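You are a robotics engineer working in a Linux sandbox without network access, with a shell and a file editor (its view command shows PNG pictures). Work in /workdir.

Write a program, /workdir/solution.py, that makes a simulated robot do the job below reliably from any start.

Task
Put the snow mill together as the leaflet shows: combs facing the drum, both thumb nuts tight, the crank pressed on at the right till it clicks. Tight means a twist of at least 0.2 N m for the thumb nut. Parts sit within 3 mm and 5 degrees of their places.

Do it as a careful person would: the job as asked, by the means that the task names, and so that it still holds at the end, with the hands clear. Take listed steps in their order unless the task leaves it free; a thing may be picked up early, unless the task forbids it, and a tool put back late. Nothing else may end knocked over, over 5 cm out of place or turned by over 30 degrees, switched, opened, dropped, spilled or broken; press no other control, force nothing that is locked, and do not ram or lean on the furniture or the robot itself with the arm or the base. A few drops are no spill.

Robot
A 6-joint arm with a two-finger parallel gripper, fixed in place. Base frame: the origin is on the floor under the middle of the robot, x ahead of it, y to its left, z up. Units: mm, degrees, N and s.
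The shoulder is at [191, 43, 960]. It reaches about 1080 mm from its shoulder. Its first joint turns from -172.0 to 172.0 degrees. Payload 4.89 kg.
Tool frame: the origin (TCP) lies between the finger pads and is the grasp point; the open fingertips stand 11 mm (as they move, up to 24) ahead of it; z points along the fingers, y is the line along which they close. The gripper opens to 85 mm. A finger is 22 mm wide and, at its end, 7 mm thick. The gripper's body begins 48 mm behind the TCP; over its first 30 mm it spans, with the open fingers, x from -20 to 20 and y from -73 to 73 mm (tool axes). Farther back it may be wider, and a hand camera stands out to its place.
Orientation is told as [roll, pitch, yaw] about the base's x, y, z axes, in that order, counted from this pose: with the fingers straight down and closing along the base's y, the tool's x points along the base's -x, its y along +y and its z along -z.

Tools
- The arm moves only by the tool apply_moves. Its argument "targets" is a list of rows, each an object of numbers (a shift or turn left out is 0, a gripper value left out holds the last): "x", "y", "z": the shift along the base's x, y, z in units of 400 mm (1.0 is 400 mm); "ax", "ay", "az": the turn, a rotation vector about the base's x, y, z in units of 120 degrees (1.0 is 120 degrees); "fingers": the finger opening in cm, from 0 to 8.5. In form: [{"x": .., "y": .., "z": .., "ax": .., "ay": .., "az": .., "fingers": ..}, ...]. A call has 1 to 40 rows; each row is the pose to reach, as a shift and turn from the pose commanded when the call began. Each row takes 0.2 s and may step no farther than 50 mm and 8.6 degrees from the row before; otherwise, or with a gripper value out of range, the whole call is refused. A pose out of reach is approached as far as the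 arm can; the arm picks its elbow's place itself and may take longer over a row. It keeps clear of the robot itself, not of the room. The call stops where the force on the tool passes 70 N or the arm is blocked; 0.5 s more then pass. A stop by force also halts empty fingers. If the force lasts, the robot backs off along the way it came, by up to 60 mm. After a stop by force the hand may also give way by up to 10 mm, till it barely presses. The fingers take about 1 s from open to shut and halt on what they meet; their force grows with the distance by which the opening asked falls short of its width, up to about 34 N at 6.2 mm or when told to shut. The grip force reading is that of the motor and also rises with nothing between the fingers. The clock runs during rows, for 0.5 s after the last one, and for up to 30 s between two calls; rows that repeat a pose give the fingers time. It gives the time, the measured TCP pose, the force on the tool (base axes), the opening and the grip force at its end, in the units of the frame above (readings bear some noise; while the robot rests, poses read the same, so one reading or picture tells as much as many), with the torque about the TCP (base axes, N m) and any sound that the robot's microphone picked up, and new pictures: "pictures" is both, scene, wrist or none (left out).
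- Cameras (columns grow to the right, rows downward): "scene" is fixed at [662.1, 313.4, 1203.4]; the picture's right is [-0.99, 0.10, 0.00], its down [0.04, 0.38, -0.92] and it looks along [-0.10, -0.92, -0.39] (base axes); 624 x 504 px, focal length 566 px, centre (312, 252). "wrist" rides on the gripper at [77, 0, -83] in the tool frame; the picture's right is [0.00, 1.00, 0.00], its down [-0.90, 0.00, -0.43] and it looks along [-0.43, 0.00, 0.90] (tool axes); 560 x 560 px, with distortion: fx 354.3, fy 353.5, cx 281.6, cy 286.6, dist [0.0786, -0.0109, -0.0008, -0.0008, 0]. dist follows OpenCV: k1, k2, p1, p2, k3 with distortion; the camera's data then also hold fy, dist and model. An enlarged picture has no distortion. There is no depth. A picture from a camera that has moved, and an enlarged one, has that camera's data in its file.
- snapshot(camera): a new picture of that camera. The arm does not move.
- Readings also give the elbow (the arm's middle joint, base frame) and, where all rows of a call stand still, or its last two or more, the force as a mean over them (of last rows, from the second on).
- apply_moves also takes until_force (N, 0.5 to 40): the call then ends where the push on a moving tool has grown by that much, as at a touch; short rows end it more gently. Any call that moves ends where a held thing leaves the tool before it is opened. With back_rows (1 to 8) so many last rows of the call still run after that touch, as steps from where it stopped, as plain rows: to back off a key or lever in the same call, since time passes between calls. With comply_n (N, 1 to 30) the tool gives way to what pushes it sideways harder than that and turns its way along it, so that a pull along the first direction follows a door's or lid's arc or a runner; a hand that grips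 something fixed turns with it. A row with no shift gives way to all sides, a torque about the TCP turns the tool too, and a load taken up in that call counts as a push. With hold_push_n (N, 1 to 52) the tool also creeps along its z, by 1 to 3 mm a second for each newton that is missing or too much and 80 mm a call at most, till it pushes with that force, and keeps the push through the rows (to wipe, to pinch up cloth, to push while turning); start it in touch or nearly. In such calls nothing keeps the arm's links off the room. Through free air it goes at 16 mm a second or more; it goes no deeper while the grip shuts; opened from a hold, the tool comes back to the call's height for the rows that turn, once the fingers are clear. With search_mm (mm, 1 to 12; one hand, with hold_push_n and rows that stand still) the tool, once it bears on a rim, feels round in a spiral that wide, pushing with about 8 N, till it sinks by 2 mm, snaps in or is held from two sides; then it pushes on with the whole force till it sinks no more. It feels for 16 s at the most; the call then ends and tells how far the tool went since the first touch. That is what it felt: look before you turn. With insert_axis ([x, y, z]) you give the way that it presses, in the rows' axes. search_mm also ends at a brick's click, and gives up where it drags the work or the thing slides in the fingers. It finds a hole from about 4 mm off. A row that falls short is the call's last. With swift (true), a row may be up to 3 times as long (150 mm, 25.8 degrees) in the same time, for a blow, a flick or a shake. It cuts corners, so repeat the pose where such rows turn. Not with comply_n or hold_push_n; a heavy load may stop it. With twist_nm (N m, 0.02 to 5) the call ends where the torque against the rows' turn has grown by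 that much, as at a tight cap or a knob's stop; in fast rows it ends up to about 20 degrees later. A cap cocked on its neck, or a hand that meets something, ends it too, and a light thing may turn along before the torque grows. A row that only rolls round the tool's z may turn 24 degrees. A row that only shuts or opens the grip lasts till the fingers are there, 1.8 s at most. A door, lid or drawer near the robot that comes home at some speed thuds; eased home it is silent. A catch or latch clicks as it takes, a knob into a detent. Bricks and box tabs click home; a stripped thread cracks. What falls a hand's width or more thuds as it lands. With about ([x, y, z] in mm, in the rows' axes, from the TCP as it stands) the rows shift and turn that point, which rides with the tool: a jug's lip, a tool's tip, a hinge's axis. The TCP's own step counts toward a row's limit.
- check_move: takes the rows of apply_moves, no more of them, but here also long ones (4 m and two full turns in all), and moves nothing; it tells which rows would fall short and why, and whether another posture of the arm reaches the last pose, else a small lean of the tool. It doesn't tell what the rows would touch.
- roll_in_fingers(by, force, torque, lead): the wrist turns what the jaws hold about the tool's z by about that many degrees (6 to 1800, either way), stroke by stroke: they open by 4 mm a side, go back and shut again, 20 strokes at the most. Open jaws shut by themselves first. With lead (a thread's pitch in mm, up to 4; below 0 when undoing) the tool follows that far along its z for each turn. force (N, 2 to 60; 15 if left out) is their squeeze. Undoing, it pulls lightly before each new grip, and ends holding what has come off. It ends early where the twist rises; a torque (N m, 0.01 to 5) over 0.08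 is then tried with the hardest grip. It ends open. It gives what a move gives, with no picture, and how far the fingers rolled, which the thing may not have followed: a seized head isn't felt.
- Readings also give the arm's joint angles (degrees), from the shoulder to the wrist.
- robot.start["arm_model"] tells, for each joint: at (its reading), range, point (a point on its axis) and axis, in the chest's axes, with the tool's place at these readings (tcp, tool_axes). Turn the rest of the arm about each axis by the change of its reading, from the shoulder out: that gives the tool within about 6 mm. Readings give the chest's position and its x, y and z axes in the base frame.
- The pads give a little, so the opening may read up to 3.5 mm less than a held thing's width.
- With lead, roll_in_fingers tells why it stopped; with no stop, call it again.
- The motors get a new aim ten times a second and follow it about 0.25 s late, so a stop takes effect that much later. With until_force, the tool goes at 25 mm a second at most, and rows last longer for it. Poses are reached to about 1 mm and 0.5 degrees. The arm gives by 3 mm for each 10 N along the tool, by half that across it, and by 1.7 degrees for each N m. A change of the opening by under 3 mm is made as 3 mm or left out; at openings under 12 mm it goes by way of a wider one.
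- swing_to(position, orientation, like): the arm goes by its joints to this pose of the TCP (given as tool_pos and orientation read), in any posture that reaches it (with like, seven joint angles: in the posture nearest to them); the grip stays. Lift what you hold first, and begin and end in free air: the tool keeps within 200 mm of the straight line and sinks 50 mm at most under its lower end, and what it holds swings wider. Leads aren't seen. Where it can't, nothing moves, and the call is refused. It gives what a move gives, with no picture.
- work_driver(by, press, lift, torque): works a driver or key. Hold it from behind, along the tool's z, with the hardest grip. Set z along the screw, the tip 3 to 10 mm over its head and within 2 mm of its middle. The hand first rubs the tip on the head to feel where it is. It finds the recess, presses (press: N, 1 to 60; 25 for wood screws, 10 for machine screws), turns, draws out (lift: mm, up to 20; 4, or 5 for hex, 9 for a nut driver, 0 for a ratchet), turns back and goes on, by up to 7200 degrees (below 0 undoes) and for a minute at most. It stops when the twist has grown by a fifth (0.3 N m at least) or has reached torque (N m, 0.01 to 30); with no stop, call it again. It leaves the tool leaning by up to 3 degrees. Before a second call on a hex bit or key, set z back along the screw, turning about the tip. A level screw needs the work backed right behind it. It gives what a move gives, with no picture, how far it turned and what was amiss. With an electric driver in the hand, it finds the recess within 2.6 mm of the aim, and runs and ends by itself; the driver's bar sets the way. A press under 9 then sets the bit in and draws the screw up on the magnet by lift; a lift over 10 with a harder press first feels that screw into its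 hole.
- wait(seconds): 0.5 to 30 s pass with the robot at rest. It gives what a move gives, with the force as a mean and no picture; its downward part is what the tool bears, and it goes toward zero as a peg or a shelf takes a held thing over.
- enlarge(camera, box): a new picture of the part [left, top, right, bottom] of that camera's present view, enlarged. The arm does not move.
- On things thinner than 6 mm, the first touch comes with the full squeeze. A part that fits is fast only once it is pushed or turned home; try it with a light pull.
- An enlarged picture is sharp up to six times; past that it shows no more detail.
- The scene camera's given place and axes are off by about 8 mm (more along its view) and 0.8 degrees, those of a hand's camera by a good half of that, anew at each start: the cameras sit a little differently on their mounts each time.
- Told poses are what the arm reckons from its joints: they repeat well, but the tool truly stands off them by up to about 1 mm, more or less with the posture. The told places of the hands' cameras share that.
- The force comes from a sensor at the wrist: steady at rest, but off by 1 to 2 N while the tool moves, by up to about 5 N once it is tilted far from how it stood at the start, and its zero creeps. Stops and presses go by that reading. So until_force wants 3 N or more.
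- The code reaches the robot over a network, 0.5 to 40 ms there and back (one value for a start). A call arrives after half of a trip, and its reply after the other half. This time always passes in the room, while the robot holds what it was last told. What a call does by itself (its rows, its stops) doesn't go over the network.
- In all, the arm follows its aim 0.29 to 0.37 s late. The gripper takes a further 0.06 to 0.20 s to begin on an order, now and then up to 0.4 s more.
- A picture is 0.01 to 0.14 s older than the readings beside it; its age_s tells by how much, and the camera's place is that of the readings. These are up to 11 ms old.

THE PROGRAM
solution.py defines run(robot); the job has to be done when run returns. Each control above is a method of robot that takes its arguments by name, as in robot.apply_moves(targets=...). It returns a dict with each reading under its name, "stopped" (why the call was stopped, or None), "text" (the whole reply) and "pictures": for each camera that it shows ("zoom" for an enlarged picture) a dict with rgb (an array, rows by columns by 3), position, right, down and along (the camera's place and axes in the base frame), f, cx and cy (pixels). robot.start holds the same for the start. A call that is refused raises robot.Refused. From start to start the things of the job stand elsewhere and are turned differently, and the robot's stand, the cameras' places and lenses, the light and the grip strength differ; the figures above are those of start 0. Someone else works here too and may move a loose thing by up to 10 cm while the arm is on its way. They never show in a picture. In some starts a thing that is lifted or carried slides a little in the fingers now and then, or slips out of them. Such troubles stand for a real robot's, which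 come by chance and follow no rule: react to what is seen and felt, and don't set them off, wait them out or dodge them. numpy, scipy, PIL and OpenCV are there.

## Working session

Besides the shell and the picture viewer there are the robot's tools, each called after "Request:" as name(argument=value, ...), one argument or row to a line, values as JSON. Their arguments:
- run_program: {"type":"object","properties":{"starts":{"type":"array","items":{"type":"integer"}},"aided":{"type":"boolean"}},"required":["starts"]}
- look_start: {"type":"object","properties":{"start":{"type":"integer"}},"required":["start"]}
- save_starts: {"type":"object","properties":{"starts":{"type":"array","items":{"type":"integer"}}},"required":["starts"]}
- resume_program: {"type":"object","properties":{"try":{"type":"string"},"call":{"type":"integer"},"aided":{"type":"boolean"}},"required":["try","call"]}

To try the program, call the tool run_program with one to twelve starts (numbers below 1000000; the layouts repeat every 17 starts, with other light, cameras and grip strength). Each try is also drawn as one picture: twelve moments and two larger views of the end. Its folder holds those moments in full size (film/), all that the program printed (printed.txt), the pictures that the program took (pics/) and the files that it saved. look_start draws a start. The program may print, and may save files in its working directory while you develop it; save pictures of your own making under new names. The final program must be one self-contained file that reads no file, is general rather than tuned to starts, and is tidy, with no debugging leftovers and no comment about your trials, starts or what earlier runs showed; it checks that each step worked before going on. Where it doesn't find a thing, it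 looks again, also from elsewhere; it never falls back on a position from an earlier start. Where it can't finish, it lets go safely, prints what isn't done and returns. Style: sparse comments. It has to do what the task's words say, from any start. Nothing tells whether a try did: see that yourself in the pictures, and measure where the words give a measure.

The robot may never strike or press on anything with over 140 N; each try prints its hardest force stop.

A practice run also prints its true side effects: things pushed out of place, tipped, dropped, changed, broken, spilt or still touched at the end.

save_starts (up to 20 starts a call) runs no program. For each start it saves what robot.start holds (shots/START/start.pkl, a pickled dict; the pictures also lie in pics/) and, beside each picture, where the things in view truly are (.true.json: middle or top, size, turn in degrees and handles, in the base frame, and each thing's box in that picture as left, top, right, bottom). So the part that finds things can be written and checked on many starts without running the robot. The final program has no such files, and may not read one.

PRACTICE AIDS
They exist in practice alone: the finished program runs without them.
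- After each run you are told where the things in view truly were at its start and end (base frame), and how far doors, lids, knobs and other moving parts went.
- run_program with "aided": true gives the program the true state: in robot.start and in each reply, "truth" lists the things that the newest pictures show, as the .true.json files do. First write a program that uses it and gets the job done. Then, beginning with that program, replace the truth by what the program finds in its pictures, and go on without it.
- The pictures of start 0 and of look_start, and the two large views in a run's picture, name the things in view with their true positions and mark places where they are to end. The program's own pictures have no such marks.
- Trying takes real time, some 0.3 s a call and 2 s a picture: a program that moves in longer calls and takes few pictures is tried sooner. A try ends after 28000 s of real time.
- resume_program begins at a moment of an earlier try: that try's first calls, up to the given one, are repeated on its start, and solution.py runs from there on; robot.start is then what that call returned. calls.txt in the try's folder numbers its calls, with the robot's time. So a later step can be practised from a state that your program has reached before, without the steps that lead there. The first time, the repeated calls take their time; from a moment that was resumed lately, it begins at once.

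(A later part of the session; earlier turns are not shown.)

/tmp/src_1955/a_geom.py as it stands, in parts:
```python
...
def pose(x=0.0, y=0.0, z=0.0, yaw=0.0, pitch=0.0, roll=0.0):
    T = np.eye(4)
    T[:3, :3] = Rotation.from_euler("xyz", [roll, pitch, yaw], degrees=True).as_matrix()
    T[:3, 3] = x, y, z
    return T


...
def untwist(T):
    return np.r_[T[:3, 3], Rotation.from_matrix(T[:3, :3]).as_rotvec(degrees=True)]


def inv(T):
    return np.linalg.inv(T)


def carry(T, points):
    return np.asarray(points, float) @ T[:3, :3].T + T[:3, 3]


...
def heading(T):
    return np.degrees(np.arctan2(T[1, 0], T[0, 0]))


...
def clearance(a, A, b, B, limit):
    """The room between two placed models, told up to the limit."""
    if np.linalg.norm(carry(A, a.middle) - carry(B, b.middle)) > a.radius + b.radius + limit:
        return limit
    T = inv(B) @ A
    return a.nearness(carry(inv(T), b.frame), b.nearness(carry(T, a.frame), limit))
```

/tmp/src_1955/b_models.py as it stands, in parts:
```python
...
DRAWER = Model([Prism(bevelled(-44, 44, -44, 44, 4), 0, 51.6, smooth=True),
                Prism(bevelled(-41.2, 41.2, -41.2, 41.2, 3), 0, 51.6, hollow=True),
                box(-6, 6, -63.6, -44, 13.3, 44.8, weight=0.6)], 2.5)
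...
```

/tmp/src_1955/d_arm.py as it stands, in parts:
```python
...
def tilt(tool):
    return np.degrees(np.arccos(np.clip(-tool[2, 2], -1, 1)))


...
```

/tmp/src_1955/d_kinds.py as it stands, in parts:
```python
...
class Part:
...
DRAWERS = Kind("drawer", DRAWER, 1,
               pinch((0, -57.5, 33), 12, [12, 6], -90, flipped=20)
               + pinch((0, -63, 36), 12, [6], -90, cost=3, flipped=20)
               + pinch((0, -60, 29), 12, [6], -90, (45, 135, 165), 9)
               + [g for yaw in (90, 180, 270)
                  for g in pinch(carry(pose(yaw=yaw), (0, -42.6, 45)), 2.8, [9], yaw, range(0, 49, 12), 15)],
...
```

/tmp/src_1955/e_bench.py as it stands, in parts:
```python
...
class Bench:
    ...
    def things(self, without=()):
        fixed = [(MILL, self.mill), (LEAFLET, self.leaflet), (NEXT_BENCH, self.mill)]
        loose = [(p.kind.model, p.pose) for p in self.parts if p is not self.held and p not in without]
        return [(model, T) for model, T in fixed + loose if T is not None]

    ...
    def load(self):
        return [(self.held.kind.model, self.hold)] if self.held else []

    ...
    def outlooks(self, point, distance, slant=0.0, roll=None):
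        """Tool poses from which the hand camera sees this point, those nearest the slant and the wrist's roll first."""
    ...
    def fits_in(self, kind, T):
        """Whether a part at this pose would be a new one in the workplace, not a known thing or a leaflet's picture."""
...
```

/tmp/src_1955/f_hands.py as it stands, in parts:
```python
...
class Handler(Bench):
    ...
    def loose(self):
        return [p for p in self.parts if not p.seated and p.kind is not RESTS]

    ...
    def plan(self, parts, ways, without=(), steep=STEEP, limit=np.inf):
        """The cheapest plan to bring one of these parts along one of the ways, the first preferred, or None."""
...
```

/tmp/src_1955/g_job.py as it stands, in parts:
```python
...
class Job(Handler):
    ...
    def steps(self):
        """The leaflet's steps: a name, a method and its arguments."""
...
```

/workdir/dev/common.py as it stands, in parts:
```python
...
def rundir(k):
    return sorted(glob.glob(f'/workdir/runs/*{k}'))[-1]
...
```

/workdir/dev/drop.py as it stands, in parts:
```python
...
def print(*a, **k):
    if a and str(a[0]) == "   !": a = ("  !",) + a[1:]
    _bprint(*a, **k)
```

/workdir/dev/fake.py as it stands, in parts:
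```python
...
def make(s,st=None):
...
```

Request:
run_program(
  starts=[174,175,176,177,178,179,180,181,182,184,185,186],
)

```text
start 174: the program ran to its end; ended at 1608 s after 990 calls; force stops 0; side effects: none; picture: runs/055_start174/film.png
truly, at the start (base frame, mm): snow screen middle [620.0, -495.0, 751.0], turned -127.0 degrees; snow drawer middle [736.0, -613.0, 766.0], turned -147.0 degrees; brass bearing middle [590.0, -335.0, 748.0], turned -126.0 degrees; bearing keeper middle [572.0, -569.0, 750.0], turned 144.0 degrees; steel comb middle [424.0, -531.0, 770.0], turned -132.0 degrees; brass bearing middle [666.0, -354.0, 748.0], turned -98.0 degrees; bearing keeper middle [842.0, -485.0, 750.0], turned 52.0 degrees; steel comb middle [346.0, -612.0, 770.0], turned -135.0 degrees; toothed drum middle [218.0, -720.0, 773.0], turned 129.0 degrees; mill hopper middle [435.0, -913.0, 765.0], turned -50.0 degrees; hopper lid middle [289.0, -837.0, 756.0], turned 44.0 degrees; thumb nut middle [512.0, -513.0, 749.0], turned -29.0 degrees; thumb nut middle [426.0, -590.0, 749.0], turned 43.0 degrees; mill crank middle [375.0, -756.0, 751.0], turned -130.0 degrees
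truly, at the end (base frame, mm): snow screen middle [545.0, -674.0, 817.0], turned -135.0 degrees; snow drawer middle [548.0, -676.0, 772.0], turned -135.0 degrees; bearing keeper middle [588.0, -650.0, 850.0], turned -135.0 degrees; brass bearing middle [588.0, -650.0, 832.0], turned -135.0 degrees; toothed drum middle [548.0, -689.0, 840.0], turned 135.0 degrees; mill hopper middle [555.0, -683.0, 885.0], turned -135.0 degrees; hopper lid middle [554.0, -683.0, 918.0], turned 45.0 degrees; thumb nut middle [583.0, -765.0, 873.0], turned -63.0 degrees; thumb nut middle [527.0, -600.0, 873.0], turned 30.0 degrees; mill crank middle [491.0, -748.0, 808.0], turned -44.0 degrees; leaflet middle [774.0, -835.0, 873.0], turned -132.0 degrees

start 175: the program ran to its end; ended at 2002 s after 1240 calls; force stops 0; side effects: sm nut1 on the floor; picture: runs/055_start175/film.png
truly, at the start (base frame, mm): snow screen middle [611.0, -330.0, 751.0], turned 64.0 degrees; snow drawer middle [622.0, -530.0, 766.0], turned 140.0 degrees; brass bearing middle [501.0, -428.0, 748.0], turned 59.0 degrees; bearing keeper middle [469.0, -372.0, 750.0], turned -132.0 degrees; steel comb middle [345.0, -408.0, 770.0], turned -135.0 degrees; brass bearing middle [397.0, -434.0, 748.0], turned -107.0 degrees; bearing keeper middle [423.0, -270.0, 750.0], turned -89.0 degrees; steel comb middle [268.0, -476.0, 770.0], turned -30.0 degrees; toothed drum middle [157.0, -539.0, 773.0], turned 134.0 degrees; mill hopper middle [353.0, -775.0, 765.0], turned 18.0 degrees; hopper lid middle [152.0, -728.0, 756.0], turned 131.0 degrees; thumb nut middle [505.0, -515.0, 749.0], turned -34.0 degrees; thumb nut middle [363.0, -500.0, 749.0], turned 67.0 degrees; mill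 crank middle [251.0, -618.0, 751.0], turned -130.0 degrees; drum rest middle [163.0, -532.0, 757.0], turned -136.0 degrees
truly, at the end (base frame, mm): snow screen middle [440.0, -568.0, 817.0], turned -135.0 degrees; snow drawer middle [442.0, -569.0, 772.0], turned -135.0 degrees; brass bearing middle [482.0, -544.0, 832.0], turned -135.0 degrees; bearing keeper middle [482.0, -544.0, 850.0], turned -135.0 degrees; toothed drum middle [442.0, -583.0, 840.0], turned 135.0 degrees; mill hopper middle [448.0, -576.0, 885.0], turned 45.0 degrees; hopper lid middle [152.0, -728.0, 756.0], turned 131.0 degrees; thumb nut middle [477.0, -658.0, 873.0], turned -14.0 degrees; mill crank middle [251.0, -618.0, 751.0], turned -130.0 degrees; drum rest middle [163.0, -533.0, 757.0], turned -136.0 degrees
truly, parts that move: light switch rocker turns from -7 (shut) to 7 (open) degrees: 7 at the start, 7 to 7 on the way, 7 at the end
Stopped: the thumb nut is not found. Not fitted: front thumb nut, crank, lid

start 176: the program ran to its end; ended at 1472 s after 868 calls; force stops 0; side effects: none; picture: runs/055_start176/film.png
truly, at the start (base frame, mm): snow screen middle [689.0, -215.0, 751.0], turned 110.0 degrees; snow drawer middle [845.0, -313.0, 766.0], turned 24.0 degrees; brass bearing middle [380.0, -316.0, 748.0], turned -39.0 degrees; bearing keeper middle [510.0, -537.0, 750.0], turned -17.0 degrees; steel comb middle [539.0, -163.0, 770.0], turned 145.0 degrees; brass bearing middle [668.0, -573.0, 748.0], turned 174.0 degrees; steel comb middle [475.0, -312.0, 770.0], turned -53.0 degrees; toothed drum middle [269.0, -449.0, 773.0], turned 126.0 degrees; mill hopper middle [450.0, -673.0, 765.0], turned 26.0 degrees; hopper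 lid middle [323.0, -529.0, 756.0], turned -134.0 degrees; thumb nut middle [550.0, -264.0, 749.0], turned -41.0 degrees; thumb nut middle [456.0, -392.0, 749.0], turned 49.0 degrees; mill crank middle [408.0, -452.0, 751.0], turned -129.0 degrees
truly, at the end (base frame, mm): snow screen middle [582.0, -426.0, 817.0], turned -135.0 degrees; snow drawer middle [583.0, -428.0, 772.0], turned -135.0 degrees; brass bearing middle [558.0, -468.0, 832.0], turned -135.0 degrees; bearing keeper middle [558.0, -467.0, 850.0], turned -135.0 degrees; toothed drum middle [585.0, -441.0, 840.0], turned 135.0 degrees; mill hopper middle [590.0, -434.0, 885.0], turned 45.0 degrees; hopper lid middle [590.0, -434.0, 918.0], turned -135.0 degrees; thumb nut middle [562.0, -353.0, 873.0], turned -60.0 degrees; thumb nut middle [619.0, -517.0, 873.0], turned 29.0 degrees; mill crank middle [526.0, -499.0, 808.0], turned -43.0 degrees; leaflet middle [805.0, -650.0, 873.0], turned -135.0 degrees
truly, parts that move: light switch rocker turns from -7 (shut) to 7 (open) degrees: 7 at the start, 7 to 7 on the way, 7 at the end

start 177: the program ran to its end; ended at 1568 s after 926 calls; force stops 0; side effects: none; picture: runs/055_start177/film.png
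truly, at the start (base frame, mm): snow screen middle [587.0, -331.0, 751.0], turned -30.0 degrees; snow drawer middle [656.0, -587.0, 766.0], turned -57.0 degrees; brass bearing middle [272.0, -580.0, 748.0], turned 6.0 degrees; bearing keeper middle [335.0, -512.0, 750.0], turned 90.0 degrees; steel comb middle [517.0, -466.0, 770.0], turned 150.0 degrees; brass bearing middle [602.0, -488.0, 748.0], turned 129.0 degrees; bearing keeper middle [702.0, -440.0, 750.0], turned 101.0 degrees; steel comb middle [367.0, -559.0, 770.0], turned -132.0 degrees; toothed drum middle [212.0, -676.0, 773.0], turned 143.0 degrees; mill hopper middle [494.0, -832.0, 765.0], turned 149.0 degrees; hopper lid middle [292.0, -807.0, 756.0], turned -118.0 degrees; thumb nut middle [446.0, -498.0, 749.0], turned -117.0 degrees; thumb nut middle [394.0, -609.0, 749.0], turned 23.0 degrees; mill crank middle [345.0, -699.0, 751.0], turned -139.0 degrees
truly, at the end (base frame, mm): snow screen middle [512.0, -637.0, 817.0], turned -135.0 degrees; snow drawer middle [512.0, -640.0, 772.0], turned -135.0 degrees; bearing keeper middle [552.0, -614.0, 850.0], turned 45.0 degrees; brass bearing middle [552.0, -614.0, 832.0], turned -135.0 degrees; toothed drum middle [514.0, -652.0, 840.0], turned 135.0 degrees; mill hopper middle [520.0, -647.0, 885.0], turned 45.0 degrees; hopper lid middle [520.0, -646.0, 918.0], turned -135.0 degrees; thumb nut middle [548.0, -729.0, 873.0], turned -130.0 degrees; thumb nut middle [491.0, -565.0, 873.0], turned 7.0 degrees; mill crank middle [456.0, -711.0, 808.0], turned -44.0 degrees; leaflet middle [782.0, -813.0, 873.0], turned -135.0 degrees

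start 178: the program ran to its end; ended at 1365 s after 788 calls; force stops 0; side effects: none; picture: runs/055_start178/film.png
truly, at the start (base frame, mm): snow screen middle [599.0, -394.0, 751.0], turned 44.0 degrees; snow drawer middle [670.0, -524.0, 766.0], turned -72.0 degrees; brass bearing middle [405.0, -567.0, 748.0], turned -60.0 degrees; bearing keeper middle [477.0, -371.0, 750.0], turned -31.0 degrees; steel comb middle [498.0, -455.0, 770.0], turned 55.0 degrees; brass bearing middle [503.0, -315.0, 748.0], turned -17.0 degrees; bearing keeper middle [707.0, -658.0, 750.0], turned 21.0 degrees; steel comb middle [324.0, -512.0, 770.0], turned -140.0 degrees; toothed drum middle [210.0, -664.0, 773.0], turned 128.0 degrees; mill hopper middle [418.0, -836.0, 765.0], turned 179.0 degrees; hopper lid middle [240.0, -781.0, 756.0], turned -135.0 degrees; thumb nut middle [523.0, -501.0, 749.0], turned 69.0 degrees; thumb nut middle [366.0, -597.0, 749.0], turned -133.0 degrees; mill crank middle [333.0, -680.0, 751.0], turned -131.0 degrees; drum rest middle [216.0, -658.0, 757.0], turned -142.0 degrees
truly, at the end (base frame, mm): snow screen middle [512.0, -637.0, 817.0], turned -135.0 degrees; snow drawer middle [513.0, -640.0, 772.0], turned -135.0 degrees; brass bearing middle [553.0, -614.0, 832.0], turned 45.0 degrees; bearing keeper middle [552.0, -615.0, 850.0], turned 45.0 degrees; toothed drum middle [514.0, -653.0, 840.0], turned 135.0 degrees; mill hopper middle [519.0, -647.0, 885.0], turned -135.0 degrees; hopper lid middle [520.0, -646.0, 918.0], turned -135.0 degrees; thumb nut middle [491.0, -565.0, 873.0], turned 65.0 degrees; thumb nut middle [548.0, -729.0, 873.0], turned -132.0 degrees; mill crank middle [457.0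, -713.0, 808.0], turned -44.0 degrees; leaflet middle [695.0, -900.0, 873.0], turned -136.0 degrees

start 179: the program ran to its end; ended at 1624 s after 978 calls; force stops 0; side effects: none; picture: runs/055_start179/film.png
truly, at the start (base frame, mm): snow screen middle [346.0, -304.0, 751.0], turned 2.0 degrees; snow drawer middle [439.0, -409.0, 766.0], turned -36.0 degrees; brass bearing middle [308.0, -426.0, 748.0], turned 70.0 degrees; bearing keeper middle [449.0, -592.0, 750.0], turned 42.0 degrees; steel comb middle [213.0, -377.0, 770.0], turned -161.0 degrees; brass bearing middle [360.0, -462.0, 748.0], turned 6.0 degrees; bearing keeper middle [378.0, -647.0, 750.0], turned 124.0 degrees; steel comb middle [115.0, -471.0, 770.0], turned 118.0 degrees; toothed drum middle [38.0, -555.0, 773.0], turned 134.0 degrees; mill hopper middle [226.0, -788.0, 765.0], turned -131.0 degrees; hopper lid middle [48.0, -713.0, 756.0], turned -117.0 degrees; thumb nut middle [200.0, -503.0, 749.0], turned 50.0 degrees; thumb nut middle [164.0, -648.0, 749.0], turned -126.0 degrees; mill crank middle [114.0, -585.0, 751.0], turned -133.0 degrees; drum rest middle [44.0, -548.0, 757.0], turned -136.0 degrees
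truly, at the end (base frame, mm): snow screen middle [299.0, -567.0, 817.0], turned -135.0 degrees; snow drawer middle [300.0, -570.0, 772.0], turned -135.0 degrees; brass bearing middle [340.0, -544.0, 832.0], turned 45.0 degrees; bearing keeper middle [340.0, -544.0, 850.0], turned -135.0 degrees; toothed drum middle [302.0, -582.0, 840.0], turned 135.0 degrees; mill hopper middle [307.0, -576.0, 885.0], turned -135.0 degrees; hopper lid middle [307.0, -576.0, 918.0], turned -45.0 degrees; thumb nut middle [279.0, -494.0, 873.0], turned 59.0 degrees; thumb nut middle [336.0, -658.0, 873.0], turned -138.0 degrees; mill crank middle [243.0, -641.0, 808.0], turned -42.0 degrees; leaflet middle [559.0, -700.0, 873.0], turned -139.0 degrees; drum rest middle [43.0, -549.0, 757.0], turned -136.0 degrees

start 180: the program ran to its end; ended at 1851 s after 1042 calls; force stops 0; side effects: none; picture: runs/055_start180/film.png
truly, at the start (base frame, mm): snow screen middle [646.0, -436.0, 751.0], turned 121.0 degrees; snow drawer middle [820.0, -492.0, 766.0], turned 30.0 degrees; brass bearing middle [385.0, -456.0, 748.0], turned 38.0 degrees; bearing keeper middle [719.0, -519.0, 750.0], turned -89.0 degrees; steel comb middle [498.0, -460.0, 770.0], turned -144.0 degrees; brass bearing middle [545.0, -383.0, 748.0], turned -27.0 degrees; bearing keeper middle [703.0, -237.0, 750.0], turned 91.0 degrees; steel comb middle [360.0, -505.0, 770.0], turned -23.0 degrees; toothed drum middle [226.0, -618.0, 773.0], turned 135.0 degrees; mill hopper middle [398.0, -784.0, 765.0], turned -40.0 degrees; hopper lid middle [280.0, -716.0, 756.0], turned -136.0 degrees; thumb nut middle [577.0, -508.0, 749.0], turned -60.0 degrees; thumb nut middle [423.0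, -556.0, 749.0], turned 63.0 degrees; mill crank middle [375.0, -638.0, 751.0], turned -145.0 degrees; turntable platter middle [856.0, -262.0, 756.0], turned 45.0 degrees; speed knob middle [849.0, -35.0, 750.0], turned 45.0 degrees
truly, at the end (base frame, mm): snow screen middle [547.0, -602.0, 817.0], turned -135.0 degrees; snow drawer middle [548.0, -605.0, 772.0], turned -135.0 degrees; bearing keeper middle [588.0, -579.0, 850.0], turned -135.0 degrees; brass bearing middle [588.0, -579.0, 832.0], turned 45.0 degrees; toothed drum middle [550.0, -617.0, 840.0], turned 135.0 degrees; mill hopper middle [555.0, -611.0, 885.0], turned 45.0 degrees; hopper lid middle [555.0, -611.0, 918.0], turned -135.0 degrees; thumb nut middle [527.0, -530.0, 873.0], turned -42.0 degrees; thumb nut middle [583.0, -694.0, 873.0], turned 65.0 degrees; mill crank middle [492.0, -677.0, 808.0], turned -45.0 degrees; leaflet middle [695.0, -891.0, 873.0], turned -137.0 degrees

start 181: the program ran to its end; ended at 1356 s after 824 calls; force stops 0; side effects: none; picture: runs/055_start181/film.png
truly, at the start (base frame, mm): snow screen middle [582.0, -213.0, 751.0], turned 151.0 degrees; snow drawer middle [677.0, -494.0, 766.0], turned -33.0 degrees; brass bearing middle [308.0, -385.0, 748.0], turned -30.0 degrees; bearing keeper middle [391.0, -556.0, 750.0], turned 58.0 degrees; steel comb middle [462.0, -325.0, 770.0], turned -110.0 degrees; brass bearing middle [394.0, -312.0, 748.0], turned 145.0 degrees; bearing keeper middle [622.0, -419.0, 750.0], turned 64.0 degrees; steel comb middle [329.0, -420.0, 770.0], turned -135.0 degrees; toothed drum middle [214.0, -506.0, 773.0], turned 142.0 degrees; mill hopper middle [467.0, -678.0, 765.0],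 turned -120.0 degrees; hopper lid middle [248.0, -620.0, 756.0], turned -144.0 degrees; thumb nut middle [539.0, -330.0, 749.0], turned -36.0 degrees; thumb nut middle [392.0, -431.0, 749.0], turned -117.0 degrees; mill crank middle [332.0, -517.0, 751.0], turned -132.0 degrees
truly, at the end (base frame, mm): snow screen middle [511.0, -497.0, 817.0], turned -135.0 degrees; snow drawer middle [512.0, -499.0, 772.0], turned -135.0 degrees; brass bearing middle [553.0, -473.0, 832.0], turned 45.0 degrees; bearing keeper middle [552.0, -473.0, 850.0], turned 45.0 degrees; toothed drum middle [514.0, -512.0, 840.0], turned 135.0 degrees; mill hopper middle [519.0, -506.0, 885.0], turned -135.0 degrees; hopper lid middle [520.0, -507.0, 918.0], turned -135.0 degrees; thumb nut middle [491.0, -424.0, 873.0], turned -74.0 degrees; thumb nut middle [548.0, -588.0, 873.0], turned -136.0 degrees; mill crank middle [456.0, -571.0, 808.0], turned -44.0 degrees; leaflet middle [734.0, -719.0, 873.0], turned -134.0 degrees

start 182: the program ran to its end; ended at 491 s after 311 calls; force stops 0; side effects: none; picture: runs/055_start182/film.png
truly, at the start (base frame, mm): snow screen middle [809.0, -345.0, 751.0], turned 44.0 degrees; snow drawer middle [913.0, -446.0, 766.0], turned -134.0 degrees; brass bearing middle [861.0, -298.0, 748.0], turned 44.0 degrees; bearing keeper middle [821.0, -541.0, 750.0], turned 11.0 degrees; steel comb middle [562.0, -377.0, 770.0], turned 12.0 degrees; brass bearing middle [777.0, -435.0, 748.0], turned 37.0 degrees; bearing keeper middle [735.0, -476.0, 750.0], turned -128.0 degrees; steel comb middle [505.0, -499.0, 770.0], turned 125.0 degrees; toothed drum middle [350.0, -562.0, 773.0], turned 137.0 degrees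; mill hopper middle [576.0, -745.0, 765.0], turned 33.0 degrees; hopper lid middle [362.0, -692.0, 756.0], turned -123.0 degrees; thumb nut middle [641.0, -424.0, 749.0], turned -85.0 degrees; thumb nut middle [580.0, -461.0, 749.0], turned -129.0 degrees; mill crank middle [465.0, -586.0, 751.0], turned -128.0 degrees
truly, at the end (base frame, mm): snow screen middle [809.0, -345.0, 751.0], turned 44.0 degrees; snow drawer middle [996.0, -486.0, 766.0], turned -135.0 degrees; brass bearing middle [861.0, -298.0, 748.0], turned 44.0 degrees; bearing keeper middle [821.0, -541.0, 750.0], turned 11.0 degrees; steel comb middle [562.0, -377.0, 770.0], turned 12.0 degrees; brass bearing middle [777.0, -435.0, 748.0], turned 37.0 degrees; bearing keeper middle [735.0, -476.0, 750.0], turned -128.0 degrees; steel comb middle [463.0, -689.0, 770.0], turned 75.0 degrees; toothed drum middle [350.0, -562.0, 773.0], turned 137.0 degrees; mill hopper middle [576.0, -745.0, 765.0], turned 33.0 degrees; hopper lid middle [362.0, -692.0, 756.0], turned -123.0 degrees; thumb nut middle [641.0, -424.0, 749.0], turned -85.0 degrees; thumb nut middle [660.0, -349.0, 749.0], turned -113.0 degrees; mill crank middle [465.0, -586.0, 751.0], turned -128.0 degrees; drum rest middle [355.0, -554.0, 757.0], turned -133.0 degrees
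Stopped: the drawer is not found. Not fitted: drawer, screen, right bearing, left bearing, back comb, front comb, drum, right keeper, left keeper, hopper, back thumb nut, front thumb nut, crank, lid

start 184: the program ran to its end; ended at 1461 s after 873 calls; force stops 0; side effects: none; picture: runs/055_start184/film.png
truly, at the start (base frame, mm): snow screen middle [596.0, -368.0, 751.0], turned 44.0 degrees; snow drawer middle [760.0, -447.0, 766.0], turned 40.0 degrees; brass bearing middle [521.0, -264.0, 748.0], turned 107.0 degrees; bearing keeper middle [568.0, -464.0, 750.0], turned -160.0 degrees; steel comb middle [400.0, -462.0, 770.0], turned 145.0 degrees; brass bearing middle [439.0, -347.0, 748.0], turned -41.0 degrees; bearing keeper middle [611.0, -205.0, 750.0], turned 53.0 degrees; steel comb middle [261.0, -520.0, 770.0], turned 142.0 degrees; toothed drum middle [173.0, -620.0, 773.0], turned 151.0 degrees; mill hopper middle [421.0, -769.0, 765.0], turned 77.0 degrees; hopper lid middle [242.0, -700.0, 756.0], turned -122.0 degrees; thumb nut middle [430.0, -427.0, 749.0], turned 135.0 degrees; thumb nut middle [361.0, -504.0, 749.0], turned 107.0 degrees; mill crank middle [341.0, -630.0, 751.0], turned -139.0 degrees
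truly, at the end (base frame, mm): snow screen middle [512.0, -567.0, 817.0], turned -135.0 degrees; snow drawer middle [513.0, -569.0, 772.0], turned -135.0 degrees; brass bearing middle [487.0, -609.0, 832.0], turned 45.0 degrees; bearing keeper middle [487.0, -609.0, 850.0], turned 45.0 degrees; toothed drum middle [515.0, -582.0, 840.0], turned 135.0 degrees; mill hopper middle [520.0, -576.0, 885.0], turned 45.0 degrees; hopper lid middle [519.0, -576.0, 918.0], turned -135.0 degrees; thumb nut middle [491.0, -494.0, 873.0], turned 120.0 degrees; thumb nut middle [548.0, -658.0, 873.0], turned 120.0 degrees; mill crank middle [457.0, -641.0, 808.0], turned -44.0 degrees; leaflet middle [734.0, -791.0, 873.0], turned -135.0 degrees

start 185: the program ran to its end; ended at 2174 s after 1204 calls; force stops 0; side effects: none; picture: runs/055_start185/film.png
truly, at the start (base frame, mm): snow screen middle [626.0, -652.0, 751.0], turned -75.0 degrees; snow drawer middle [492.0, -841.0, 766.0], turned -122.0 degrees; brass bearing middle [483.0, -709.0, 748.0], turned -115.0 degrees; bearing keeper middle [543.0, -571.0, 750.0], turned 125.0 degrees; steel comb middle [521.0, -456.0, 770.0], turned -42.0 degrees; brass bearing middle [533.0, -736.0, 748.0], turned -136.0 degrees; bearing keeper middle [235.0, -636.0, 750.0], turned -145.0 degrees; steel comb middle [445.0, -397.0, 770.0], turned -91.0 degrees; toothed drum middle [345.0, -284.0, 773.0], turned 46.0 degrees; mill hopper middle [179.0, -482.0, 765.0], turned 51.0 degrees; hopper lid middle [212.0, -327.0, 756.0], turned 151.0 degrees; thumb nut middle [490.0, -517.0, 749.0], turned -164.0 degrees; thumb nut middle [426.0, -489.0, 749.0], turned 55.0 degrees; mill crank middle [300.0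, -414.0, 751.0], turned 140.0 degrees; drum rest middle [353.0, -289.0, 757.0], turned 136.0 degrees
truly, at the end (base frame, mm): snow screen middle [351.0, -581.0, 817.0], turned 135.0 degrees; snow drawer middle [350.0, -583.0, 772.0], turned 135.0 degrees; brass bearing middle [310.0, -558.0, 832.0], turned 135.0 degrees; bearing keeper middle [310.0, -558.0, 850.0], turned 135.0 degrees; toothed drum middle [338.0, -585.0, 840.0], turned 45.0 degrees; mill hopper middle [343.0, -590.0, 885.0], turned -45.0 degrees; hopper lid middle [343.0, -591.0, 918.0], turned 135.0 degrees; thumb nut middle [425.0, -562.0, 873.0], turned -164.0 degrees; thumb nut middle [261.0, -619.0, 873.0], turned 21.0 degrees; mill crank middle [278.0, -527.0, 808.0], turned -134.0 degrees; leaflet middle [115.0, -728.0, 873.0], turned 139.0 degrees

start 186: the program ran to its end; ended at 1524 s after 903 calls; force stops 0; side effects: none; picture: runs/055_start186/film.png
truly, at the start (base frame, mm): snow screen middle [532.0, -250.0, 751.0], turned -118.0 degrees; snow drawer middle [630.0, -522.0, 766.0], turned -36.0 degrees; brass bearing middle [505.0, -687.0, 748.0], turned 121.0 degrees; bearing keeper middle [630.0, -393.0, 750.0], turned -174.0 degrees; steel comb middle [431.0, -384.0, 770.0], turned -75.0 degrees; brass bearing middle [531.0, -465.0, 748.0], turned -136.0 degrees; bearing keeper middle [734.0, -479.0, 750.0], turned 111.0 degrees; steel comb middle [248.0, -444.0, 770.0], turned 16.0 degrees; toothed drum middle [175.0, -549.0, 773.0], turned 137.0 degrees; mill hopper middle [337.0, -800.0, 765.0], turned 90.0 degrees; hopper lid middle [170.0, -696.0, 756.0], turned -97.0 degrees; thumb nut middle [312.0, -476.0, 749.0], turned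 -47.0 degrees; thumb nut middle [334.0, -531.0, 749.0], turned 15.0 degrees; mill crank middle [262.0, -609.0, 751.0], turned -116.0 degrees; drum rest middle [180.0, -542.0, 757.0], turned -133.0 degrees
truly, at the end (base frame, mm): snow screen middle [441.0, -567.0, 817.0], turned -135.0 degrees; snow drawer middle [441.0, -570.0, 772.0], turned -135.0 degrees; brass bearing middle [416.0, -609.0, 832.0], turned -135.0 degrees; bearing keeper middle [417.0, -609.0, 850.0], turned 45.0 degrees; toothed drum middle [443.0, -583.0, 840.0], turned 135.0 degrees; mill hopper middle [448.0, -576.0, 885.0], turned 45.0 degrees; hopper lid middle [449.0, -577.0, 918.0], turned -45.0 degrees; thumb nut middle [477.0, -658.0, 873.0], turned -65.0 degrees; thumb nut middle [421.0, -494.0, 873.0], turned 22.0 degrees; mill crank middle [385.0, -642.0, 808.0], turned -43.0 degrees; leaflet middle [739.0, -683.0, 873.0], turned -132.0 degrees; drum rest middle [180.0, -542.0, 757.0], turned -133.0 degrees
```

View /workdir/runs/055_start182/film.png

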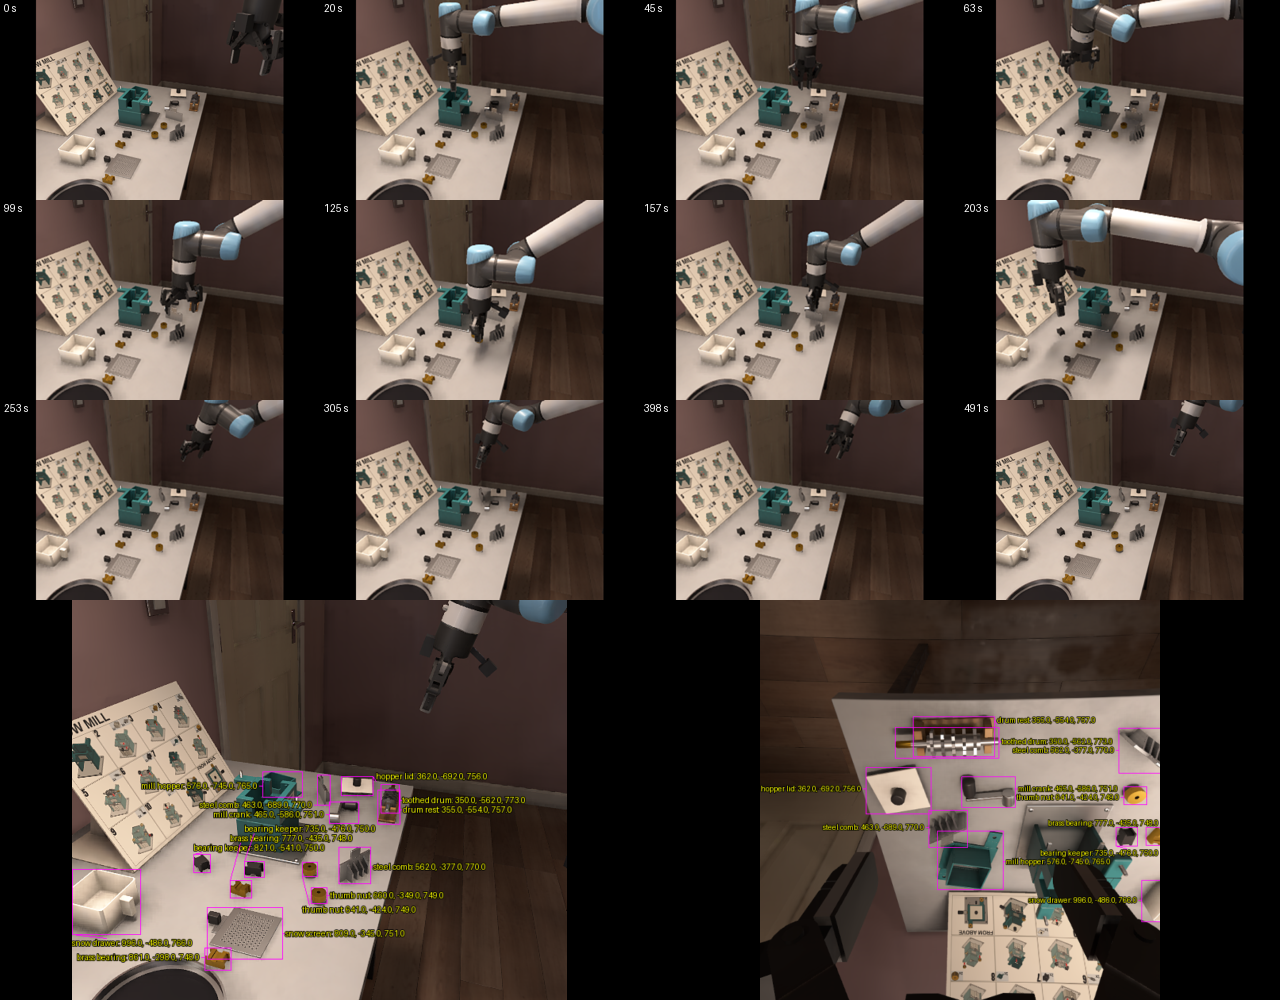

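View /workdir/runs/055_start175/film.png

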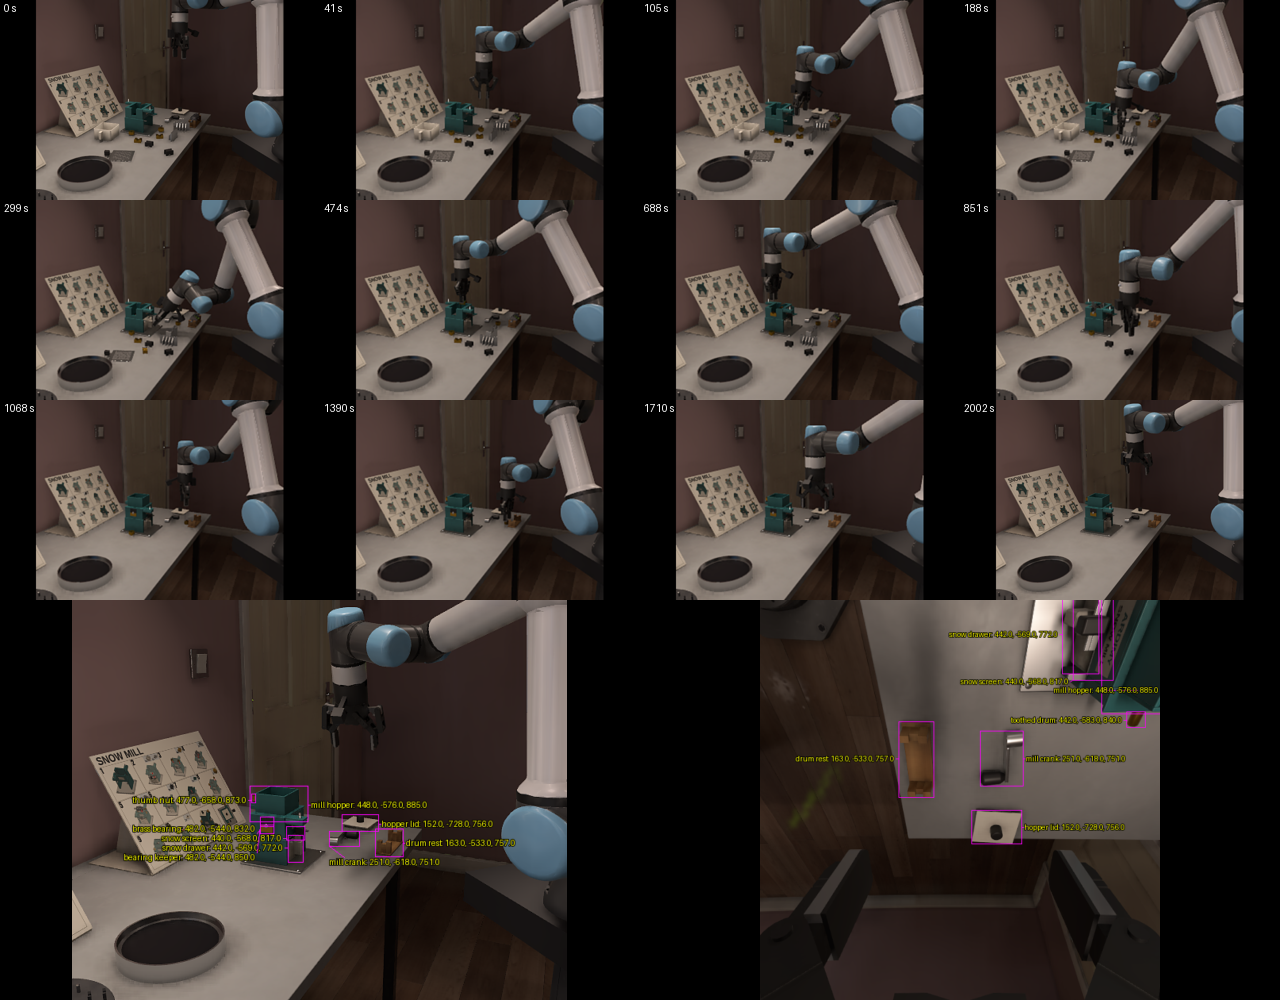

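```bash
cd /workdir; cat dev/u3.py; cat dev/tile.py; ls runs/055_start182/pics | wc -l; ls runs/055_start175/pics | wc -l; ls runs/055_start182/pics | head -8
```

```text
from common import *
g=load('abcdef'); globals().update({k:v for k,v in g.items() if k not in ('views',)})
from PIL import Image
def state(k): return pickle.load(open(rundir(k)+'/log.pkl','rb'))['states'][0]
def told(run,s):
    j=json.load(open(f'/workdir/runs/{run}/pics/000_wrist.json')); return j
def cam(j):
    C=np.eye(4); C[:3,:3]=Rotation.from_matrix(np.c_[j['right'],j['down'],j['along']]).as_matrix(); C[:3,3]=j['position']; return C
def view(run,n,mount,width):
    j=json.load(open(f'/workdir/runs/{run}/pics/{n:03d}_zoom.json')); tool=cam(j)@inv(MOUNT)
    return View(dict(rgb=np.array(Image.open(f'/workdir/runs/{run}/pics/{n:03d}_zoom.png').convert('RGB')),f=j['f'],cx=j['cx'],cy=j['cy']),tool@mount,tool,width)
if __name__=='__main__':
    st=state('048_start118'); M=st['mill']; ims=[]
    for a,b in ((582,584),(636,638)):
        v,w=view('047_start118',a,st['mount'],77),view('047_start118',b,st['mount'],77)
        T=M@pose(0,0,142.6); print('tool',untwist(inv(M)@v.tool@DOWN))
        T,s=best_match([v],HOPPER,T,T@grid((0,2,1),(1,8,1),(2,25,1),(3,6,2)),blur=.7); 
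        T,sup=refine([v,w],HOPPER,T,[2,2,2,2,2,2]); print('hopper',untwist(inv(M)@T),s,sup,best_match([v],HOPPER,T,T[None],blur=.4)[1])
        U,sup=refine([w],MILL,M,[0.6, 0.6, 0.3, 0.05, 0.05, 0.15],[(HOPPER,T)],(1.2,.7,.4,.2)); print('mill',untwist(inv(M)@U),sup)
        ims+=[overlay(g,v,[(HOPPER,T),(MILL,M,(255,255,0))],1.2),overlay(g,w,[(HOPPER,T),(MILL,U,(255,255,0))],1.2)]
    sheet(ims,2)
    st=state('048_start117'); M=st['mill']
    for n in (197,205):
        v=view('047_start117',n,st['mount'],12); g0=DRAWERS.grasps
        hold=min((x for x in g0 if x.cost==0),key=lambda x:tilt(inv(x.hold))).hold
        T=v.tool@hold; pads=v.tool@pose(z=fingertip(12)-5)
        U,s=best_match([v],DRAWER,T,pads@grid((0,10,2),(2,20,2),(4,40,2))@inv(pads)@T,blur=.9)
        U,sup=refine([v],DRAWER,U,[1,.4,1,.6,2,.6],axes=pads); print(n,untwist(inv(pads)@U@inv(T)@pads),s,sup,'lowest',carry(U,DRAWER.corners)[:,2].min()-M[2,3], 'tool',untwist(inv(M)@v.tool@DOWN))
import sys,numpy as np
from PIL import Image, ImageDraw
out=sys.argv[1]; n=int(sys.argv[2]); sc=float(sys.argv[3]); fs=sys.argv[4:]
ims=[Image.open(f).convert('RGB') for f in fs]
ims=[i.resize((int(i.width*sc),int(i.height*sc)),Image.LANCZOS) for i in ims]
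w=max(i.width for i in ims);h=max(i.height for i in ims)
S=Image.new('RGB',(w*n,h*((len(ims)+n-1)//n)))
for k,i in enumerate(ims):
    ImageDraw.Draw(i).text((3,3),fs[k].split('/')[-1],fill=(255,255,0))
    S.paste(i,(k%n*w,k//n*h))
S.save(out)
140
334
000_scene.json
000_scene.png
000_wrist.json
000_wrist.png
001_scene.json
001_scene.png
006_zoom.json
006_zoom.png
```

```bash
cd /workdir; ls runs/055_start182/pics/*.png | xargs -n1 basename | tr '\n' ' '; python dev/tile.py v/t.png 6 0.38 $(ls runs/055_start182/pics/*zoom.png | sed -n 20,55p); echo; ls runs/055_start175/pics/*.png | xargs -n1 basename | tr '\n' ' ' | cut -c1000-; python dev/tile.py v/t2.png 5 0.45 $(ls runs/055_start175/pics/*zoom.png | awk -F/ '{n=$NF+0; if (n>780 && n<905) print}' | head -20)
```

```text
000_scene.png 000_wrist.png 001_scene.png 006_zoom.png 013_zoom.png 017_zoom.png 022_zoom.png 027_zoom.png 031_zoom.png 036_zoom.png 042_zoom.png 045_zoom.png 049_zoom.png 053_zoom.png 058_zoom.png 062_zoom.png 067_zoom.png 071_zoom.png 076_zoom.png 081_zoom.png 087_zoom.png 093_zoom.png 110_zoom.png 122_zoom.png 143_zoom.png 156_zoom.png 161_zoom.png 166_zoom.png 171_zoom.png 175_zoom.png 180_zoom.png 184_zoom.png 188_zoom.png 192_zoom.png 197_zoom.png 201_zoom.png 206_zoom.png 210_zoom.png 214_zoom.png 219_zoom.png 223_zoom.png 227_zoom.png 232_zoom.png 236_zoom.png 240_zoom.png 244_zoom.png 249_zoom.png 253_zoom.png 258_zoom.png 262_zoom.png 266_zoom.png 271_zoom.png 277_zoom.png 281_zoom.png 285_zoom.png 289_zoom.png 293_zoom.png 298_zoom.png 302_zoom.png 306_zoom.png 311_zoom.png 315_zoom.png 319_zoom.png 323_zoom.png 328_zoom.png 332_zoom.png 336_zoom.png 340_zoom.png 344_zoom.png 348_zoom.png 
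ng 1252_zoom.png 1256_zoom.png 1260_zoom.png 1264_zoom.png 1268_zoom.png 1273_zoom.png 1277_zoom.png 1281_zoom.png 1285_zoom.png 1289_zoom.png 1293_zoom.png 1297_zoom.png 1301_zoom.png 1305_zoom.png 139_zoom.png 151_zoom.png 171_zoom.png 183_zoom.png 204_zoom.png 208_zoom.png 210_zoom.png 233_zoom.png 254_zoom.png 257_zoom.png 259_zoom.png 282_zoom.png 301_zoom.png 303_zoom.png 358_zoom.png 363_zoom.png 385_zoom.png 389_zoom.png 394_zoom.png 398_zoom.png 402_zoom.png 406_zoom.png 412_zoom.png 432_zoom.png 436_zoom.png 440_zoom.png 444_zoom.png 448_zoom.png 453_zoom.png 458_zoom.png 477_zoom.png 479_zoom.png 497_zoom.png 502_zoom.png 522_zoom.png 524_zoom.png 536_zoom.png 541_zoom.png 560_zoom.png 562_zoom.png 574_zoom.png 579_zoom.png 598_zoom.png 600_zoom.png 612_zoom.png 617_zoom.png 636_zoom.png 638_zoom.png 650_zoom.png 656_zoom.png 674_zoom.png 676_zoom.png 688_zoom.png 693_zoom.png 708_zoom.png 710_zoom.png 722_zoom.png 727_zoom.png 748_zoom.png 752_zoom.png 756_zoom.png 760_zoom.png 764_zoom.png 768_zoom.png 774_zoom.png 784_zoom.png 794_zoom.png 813_zoom.png 815_zoom.png 905_zoom.png 910_zoom.png 929_zoom.png 939_zoom.png 955_zoom.png 959_zoom.png 963_zoom.png 969_zoom.png 973_zoom.png 977_zoom.png 982_zoom.png 
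```

View /workdir/v/t.png

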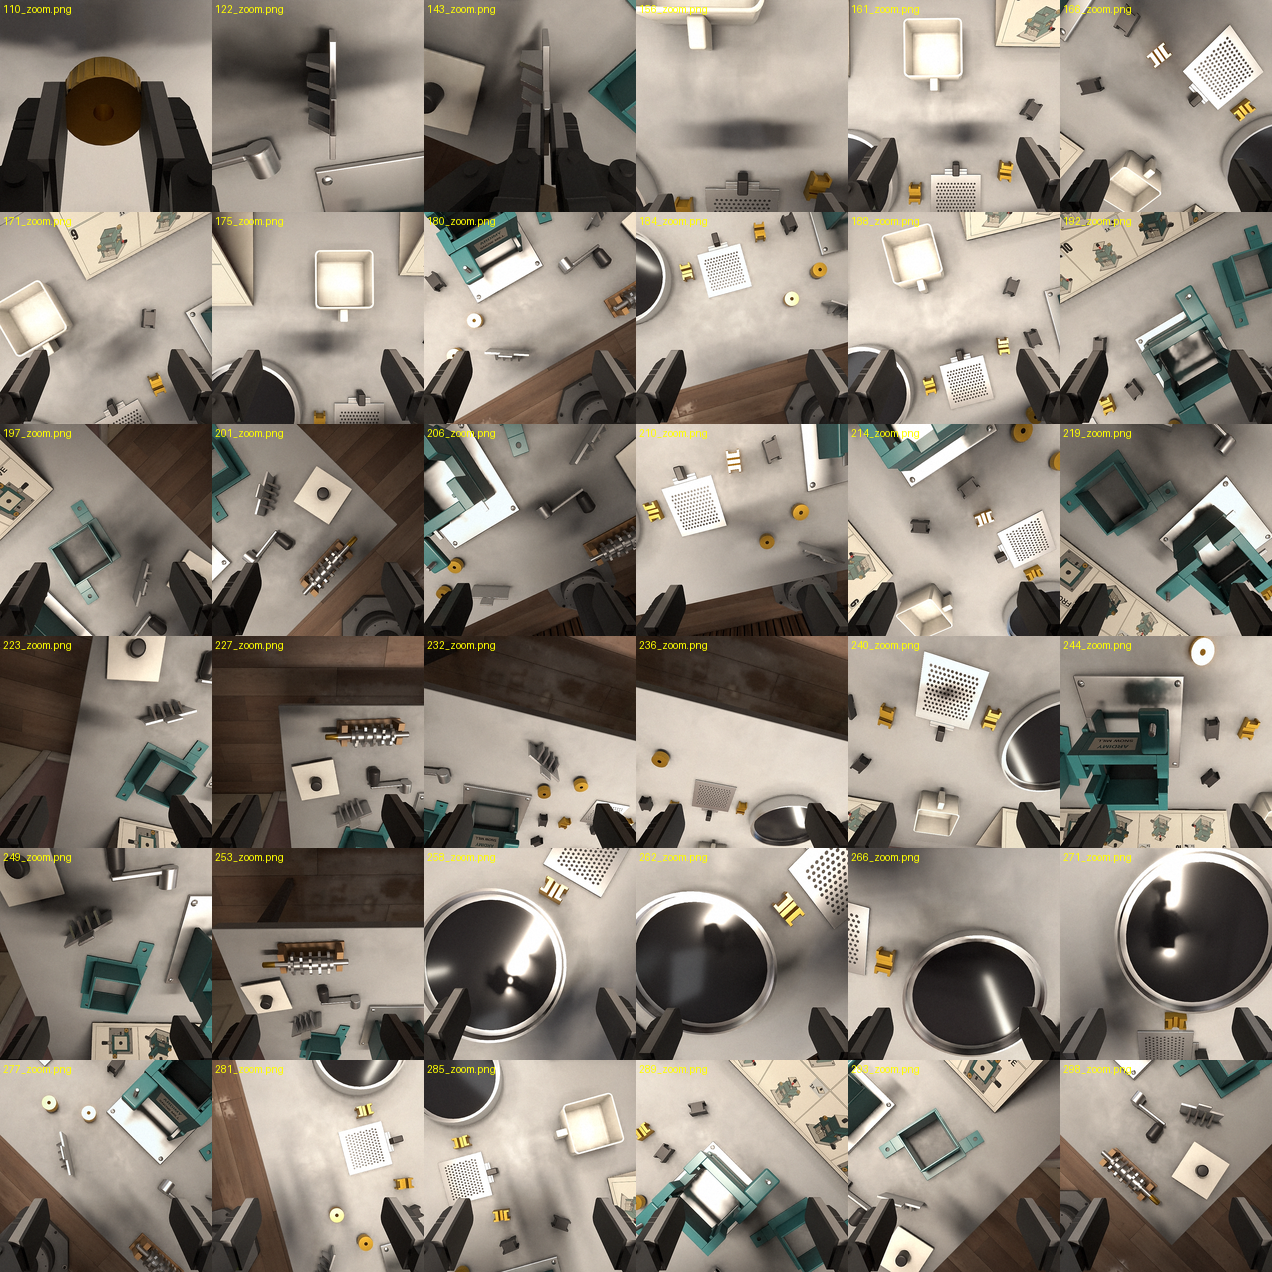

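```bash
cd /workdir; grep -n "NEXT_BENCH\|^LEAFLET\|^TOWER" -A2 src/b_models.py; cd dev; cat > c3.py <<'E'
from fake import *
import u3
st=pickle.load(open(rundir('053_start12')+'/log.pkl','rb'))['states'][0]
j=make(12,st); run='055_start182'
d=next(p for p in j.parts if p.kind is DRAWERS); j.parts.remove(d)
T=pose(996+ (d.pose[0,3]-913),-486+(d.pose[1,3]+446),739.5,heading(d.pose))
print(untwist(inv(j.mill)@T),untwist(inv(j.mill)@j.leaflet), j.fits_in(DRAWERS,T),[(round(clearance(DRAWER,T,*t,20),1)) for t in j.things()[:3]])
print(carry(inv(j.leaflet)@T,DRAWER.middle))
for slant,roll in ((0,None),(25,-110),(25,0),(25,110)):
    print(slant,roll,len(list(j.outlooks(carry(T,DRAWER.middle),220,slant,roll))))
p=Part(DRAWERS,T); j.parts.append(p); pl=j.plan([p],[list(j.steps())[0][3]],j.loose()); print(pl and (pl.cost,tilt(pl.way_in[0])))
E
./py c3.py
```

```text
72:TOWER = Model(MILL.solids[1:], 20)
73-BEARING = block_shape(16.0, True)
74-KEEPER = block_shape(19.4, False)
--
91:LEAFLET = Model([Prism([(0, 0), (164.5, 262.5), (165.5, 262), (1, -0.5)], -209.5, 209.5, 0)], 6.0)
92:NEXT_BENCH = Model([Prism([(115, 0), (280, 270), (450, 0)], -900, -370, 0)], 12.0)  # not ours to enter
93-
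94-
[-300.25  183.95   -0.02    0.01   -0.1     0.74] [ 14.74 198.3   -1.19   0.16  -0.17  -1.56] True [20, 20, 20]
[-314.05  -32.63   28.  ]
0 None 0
25 -110 0
25 0 0
25 110 0
(np.float64(12.641005650258137), np.float64(24.000000000000004))
```

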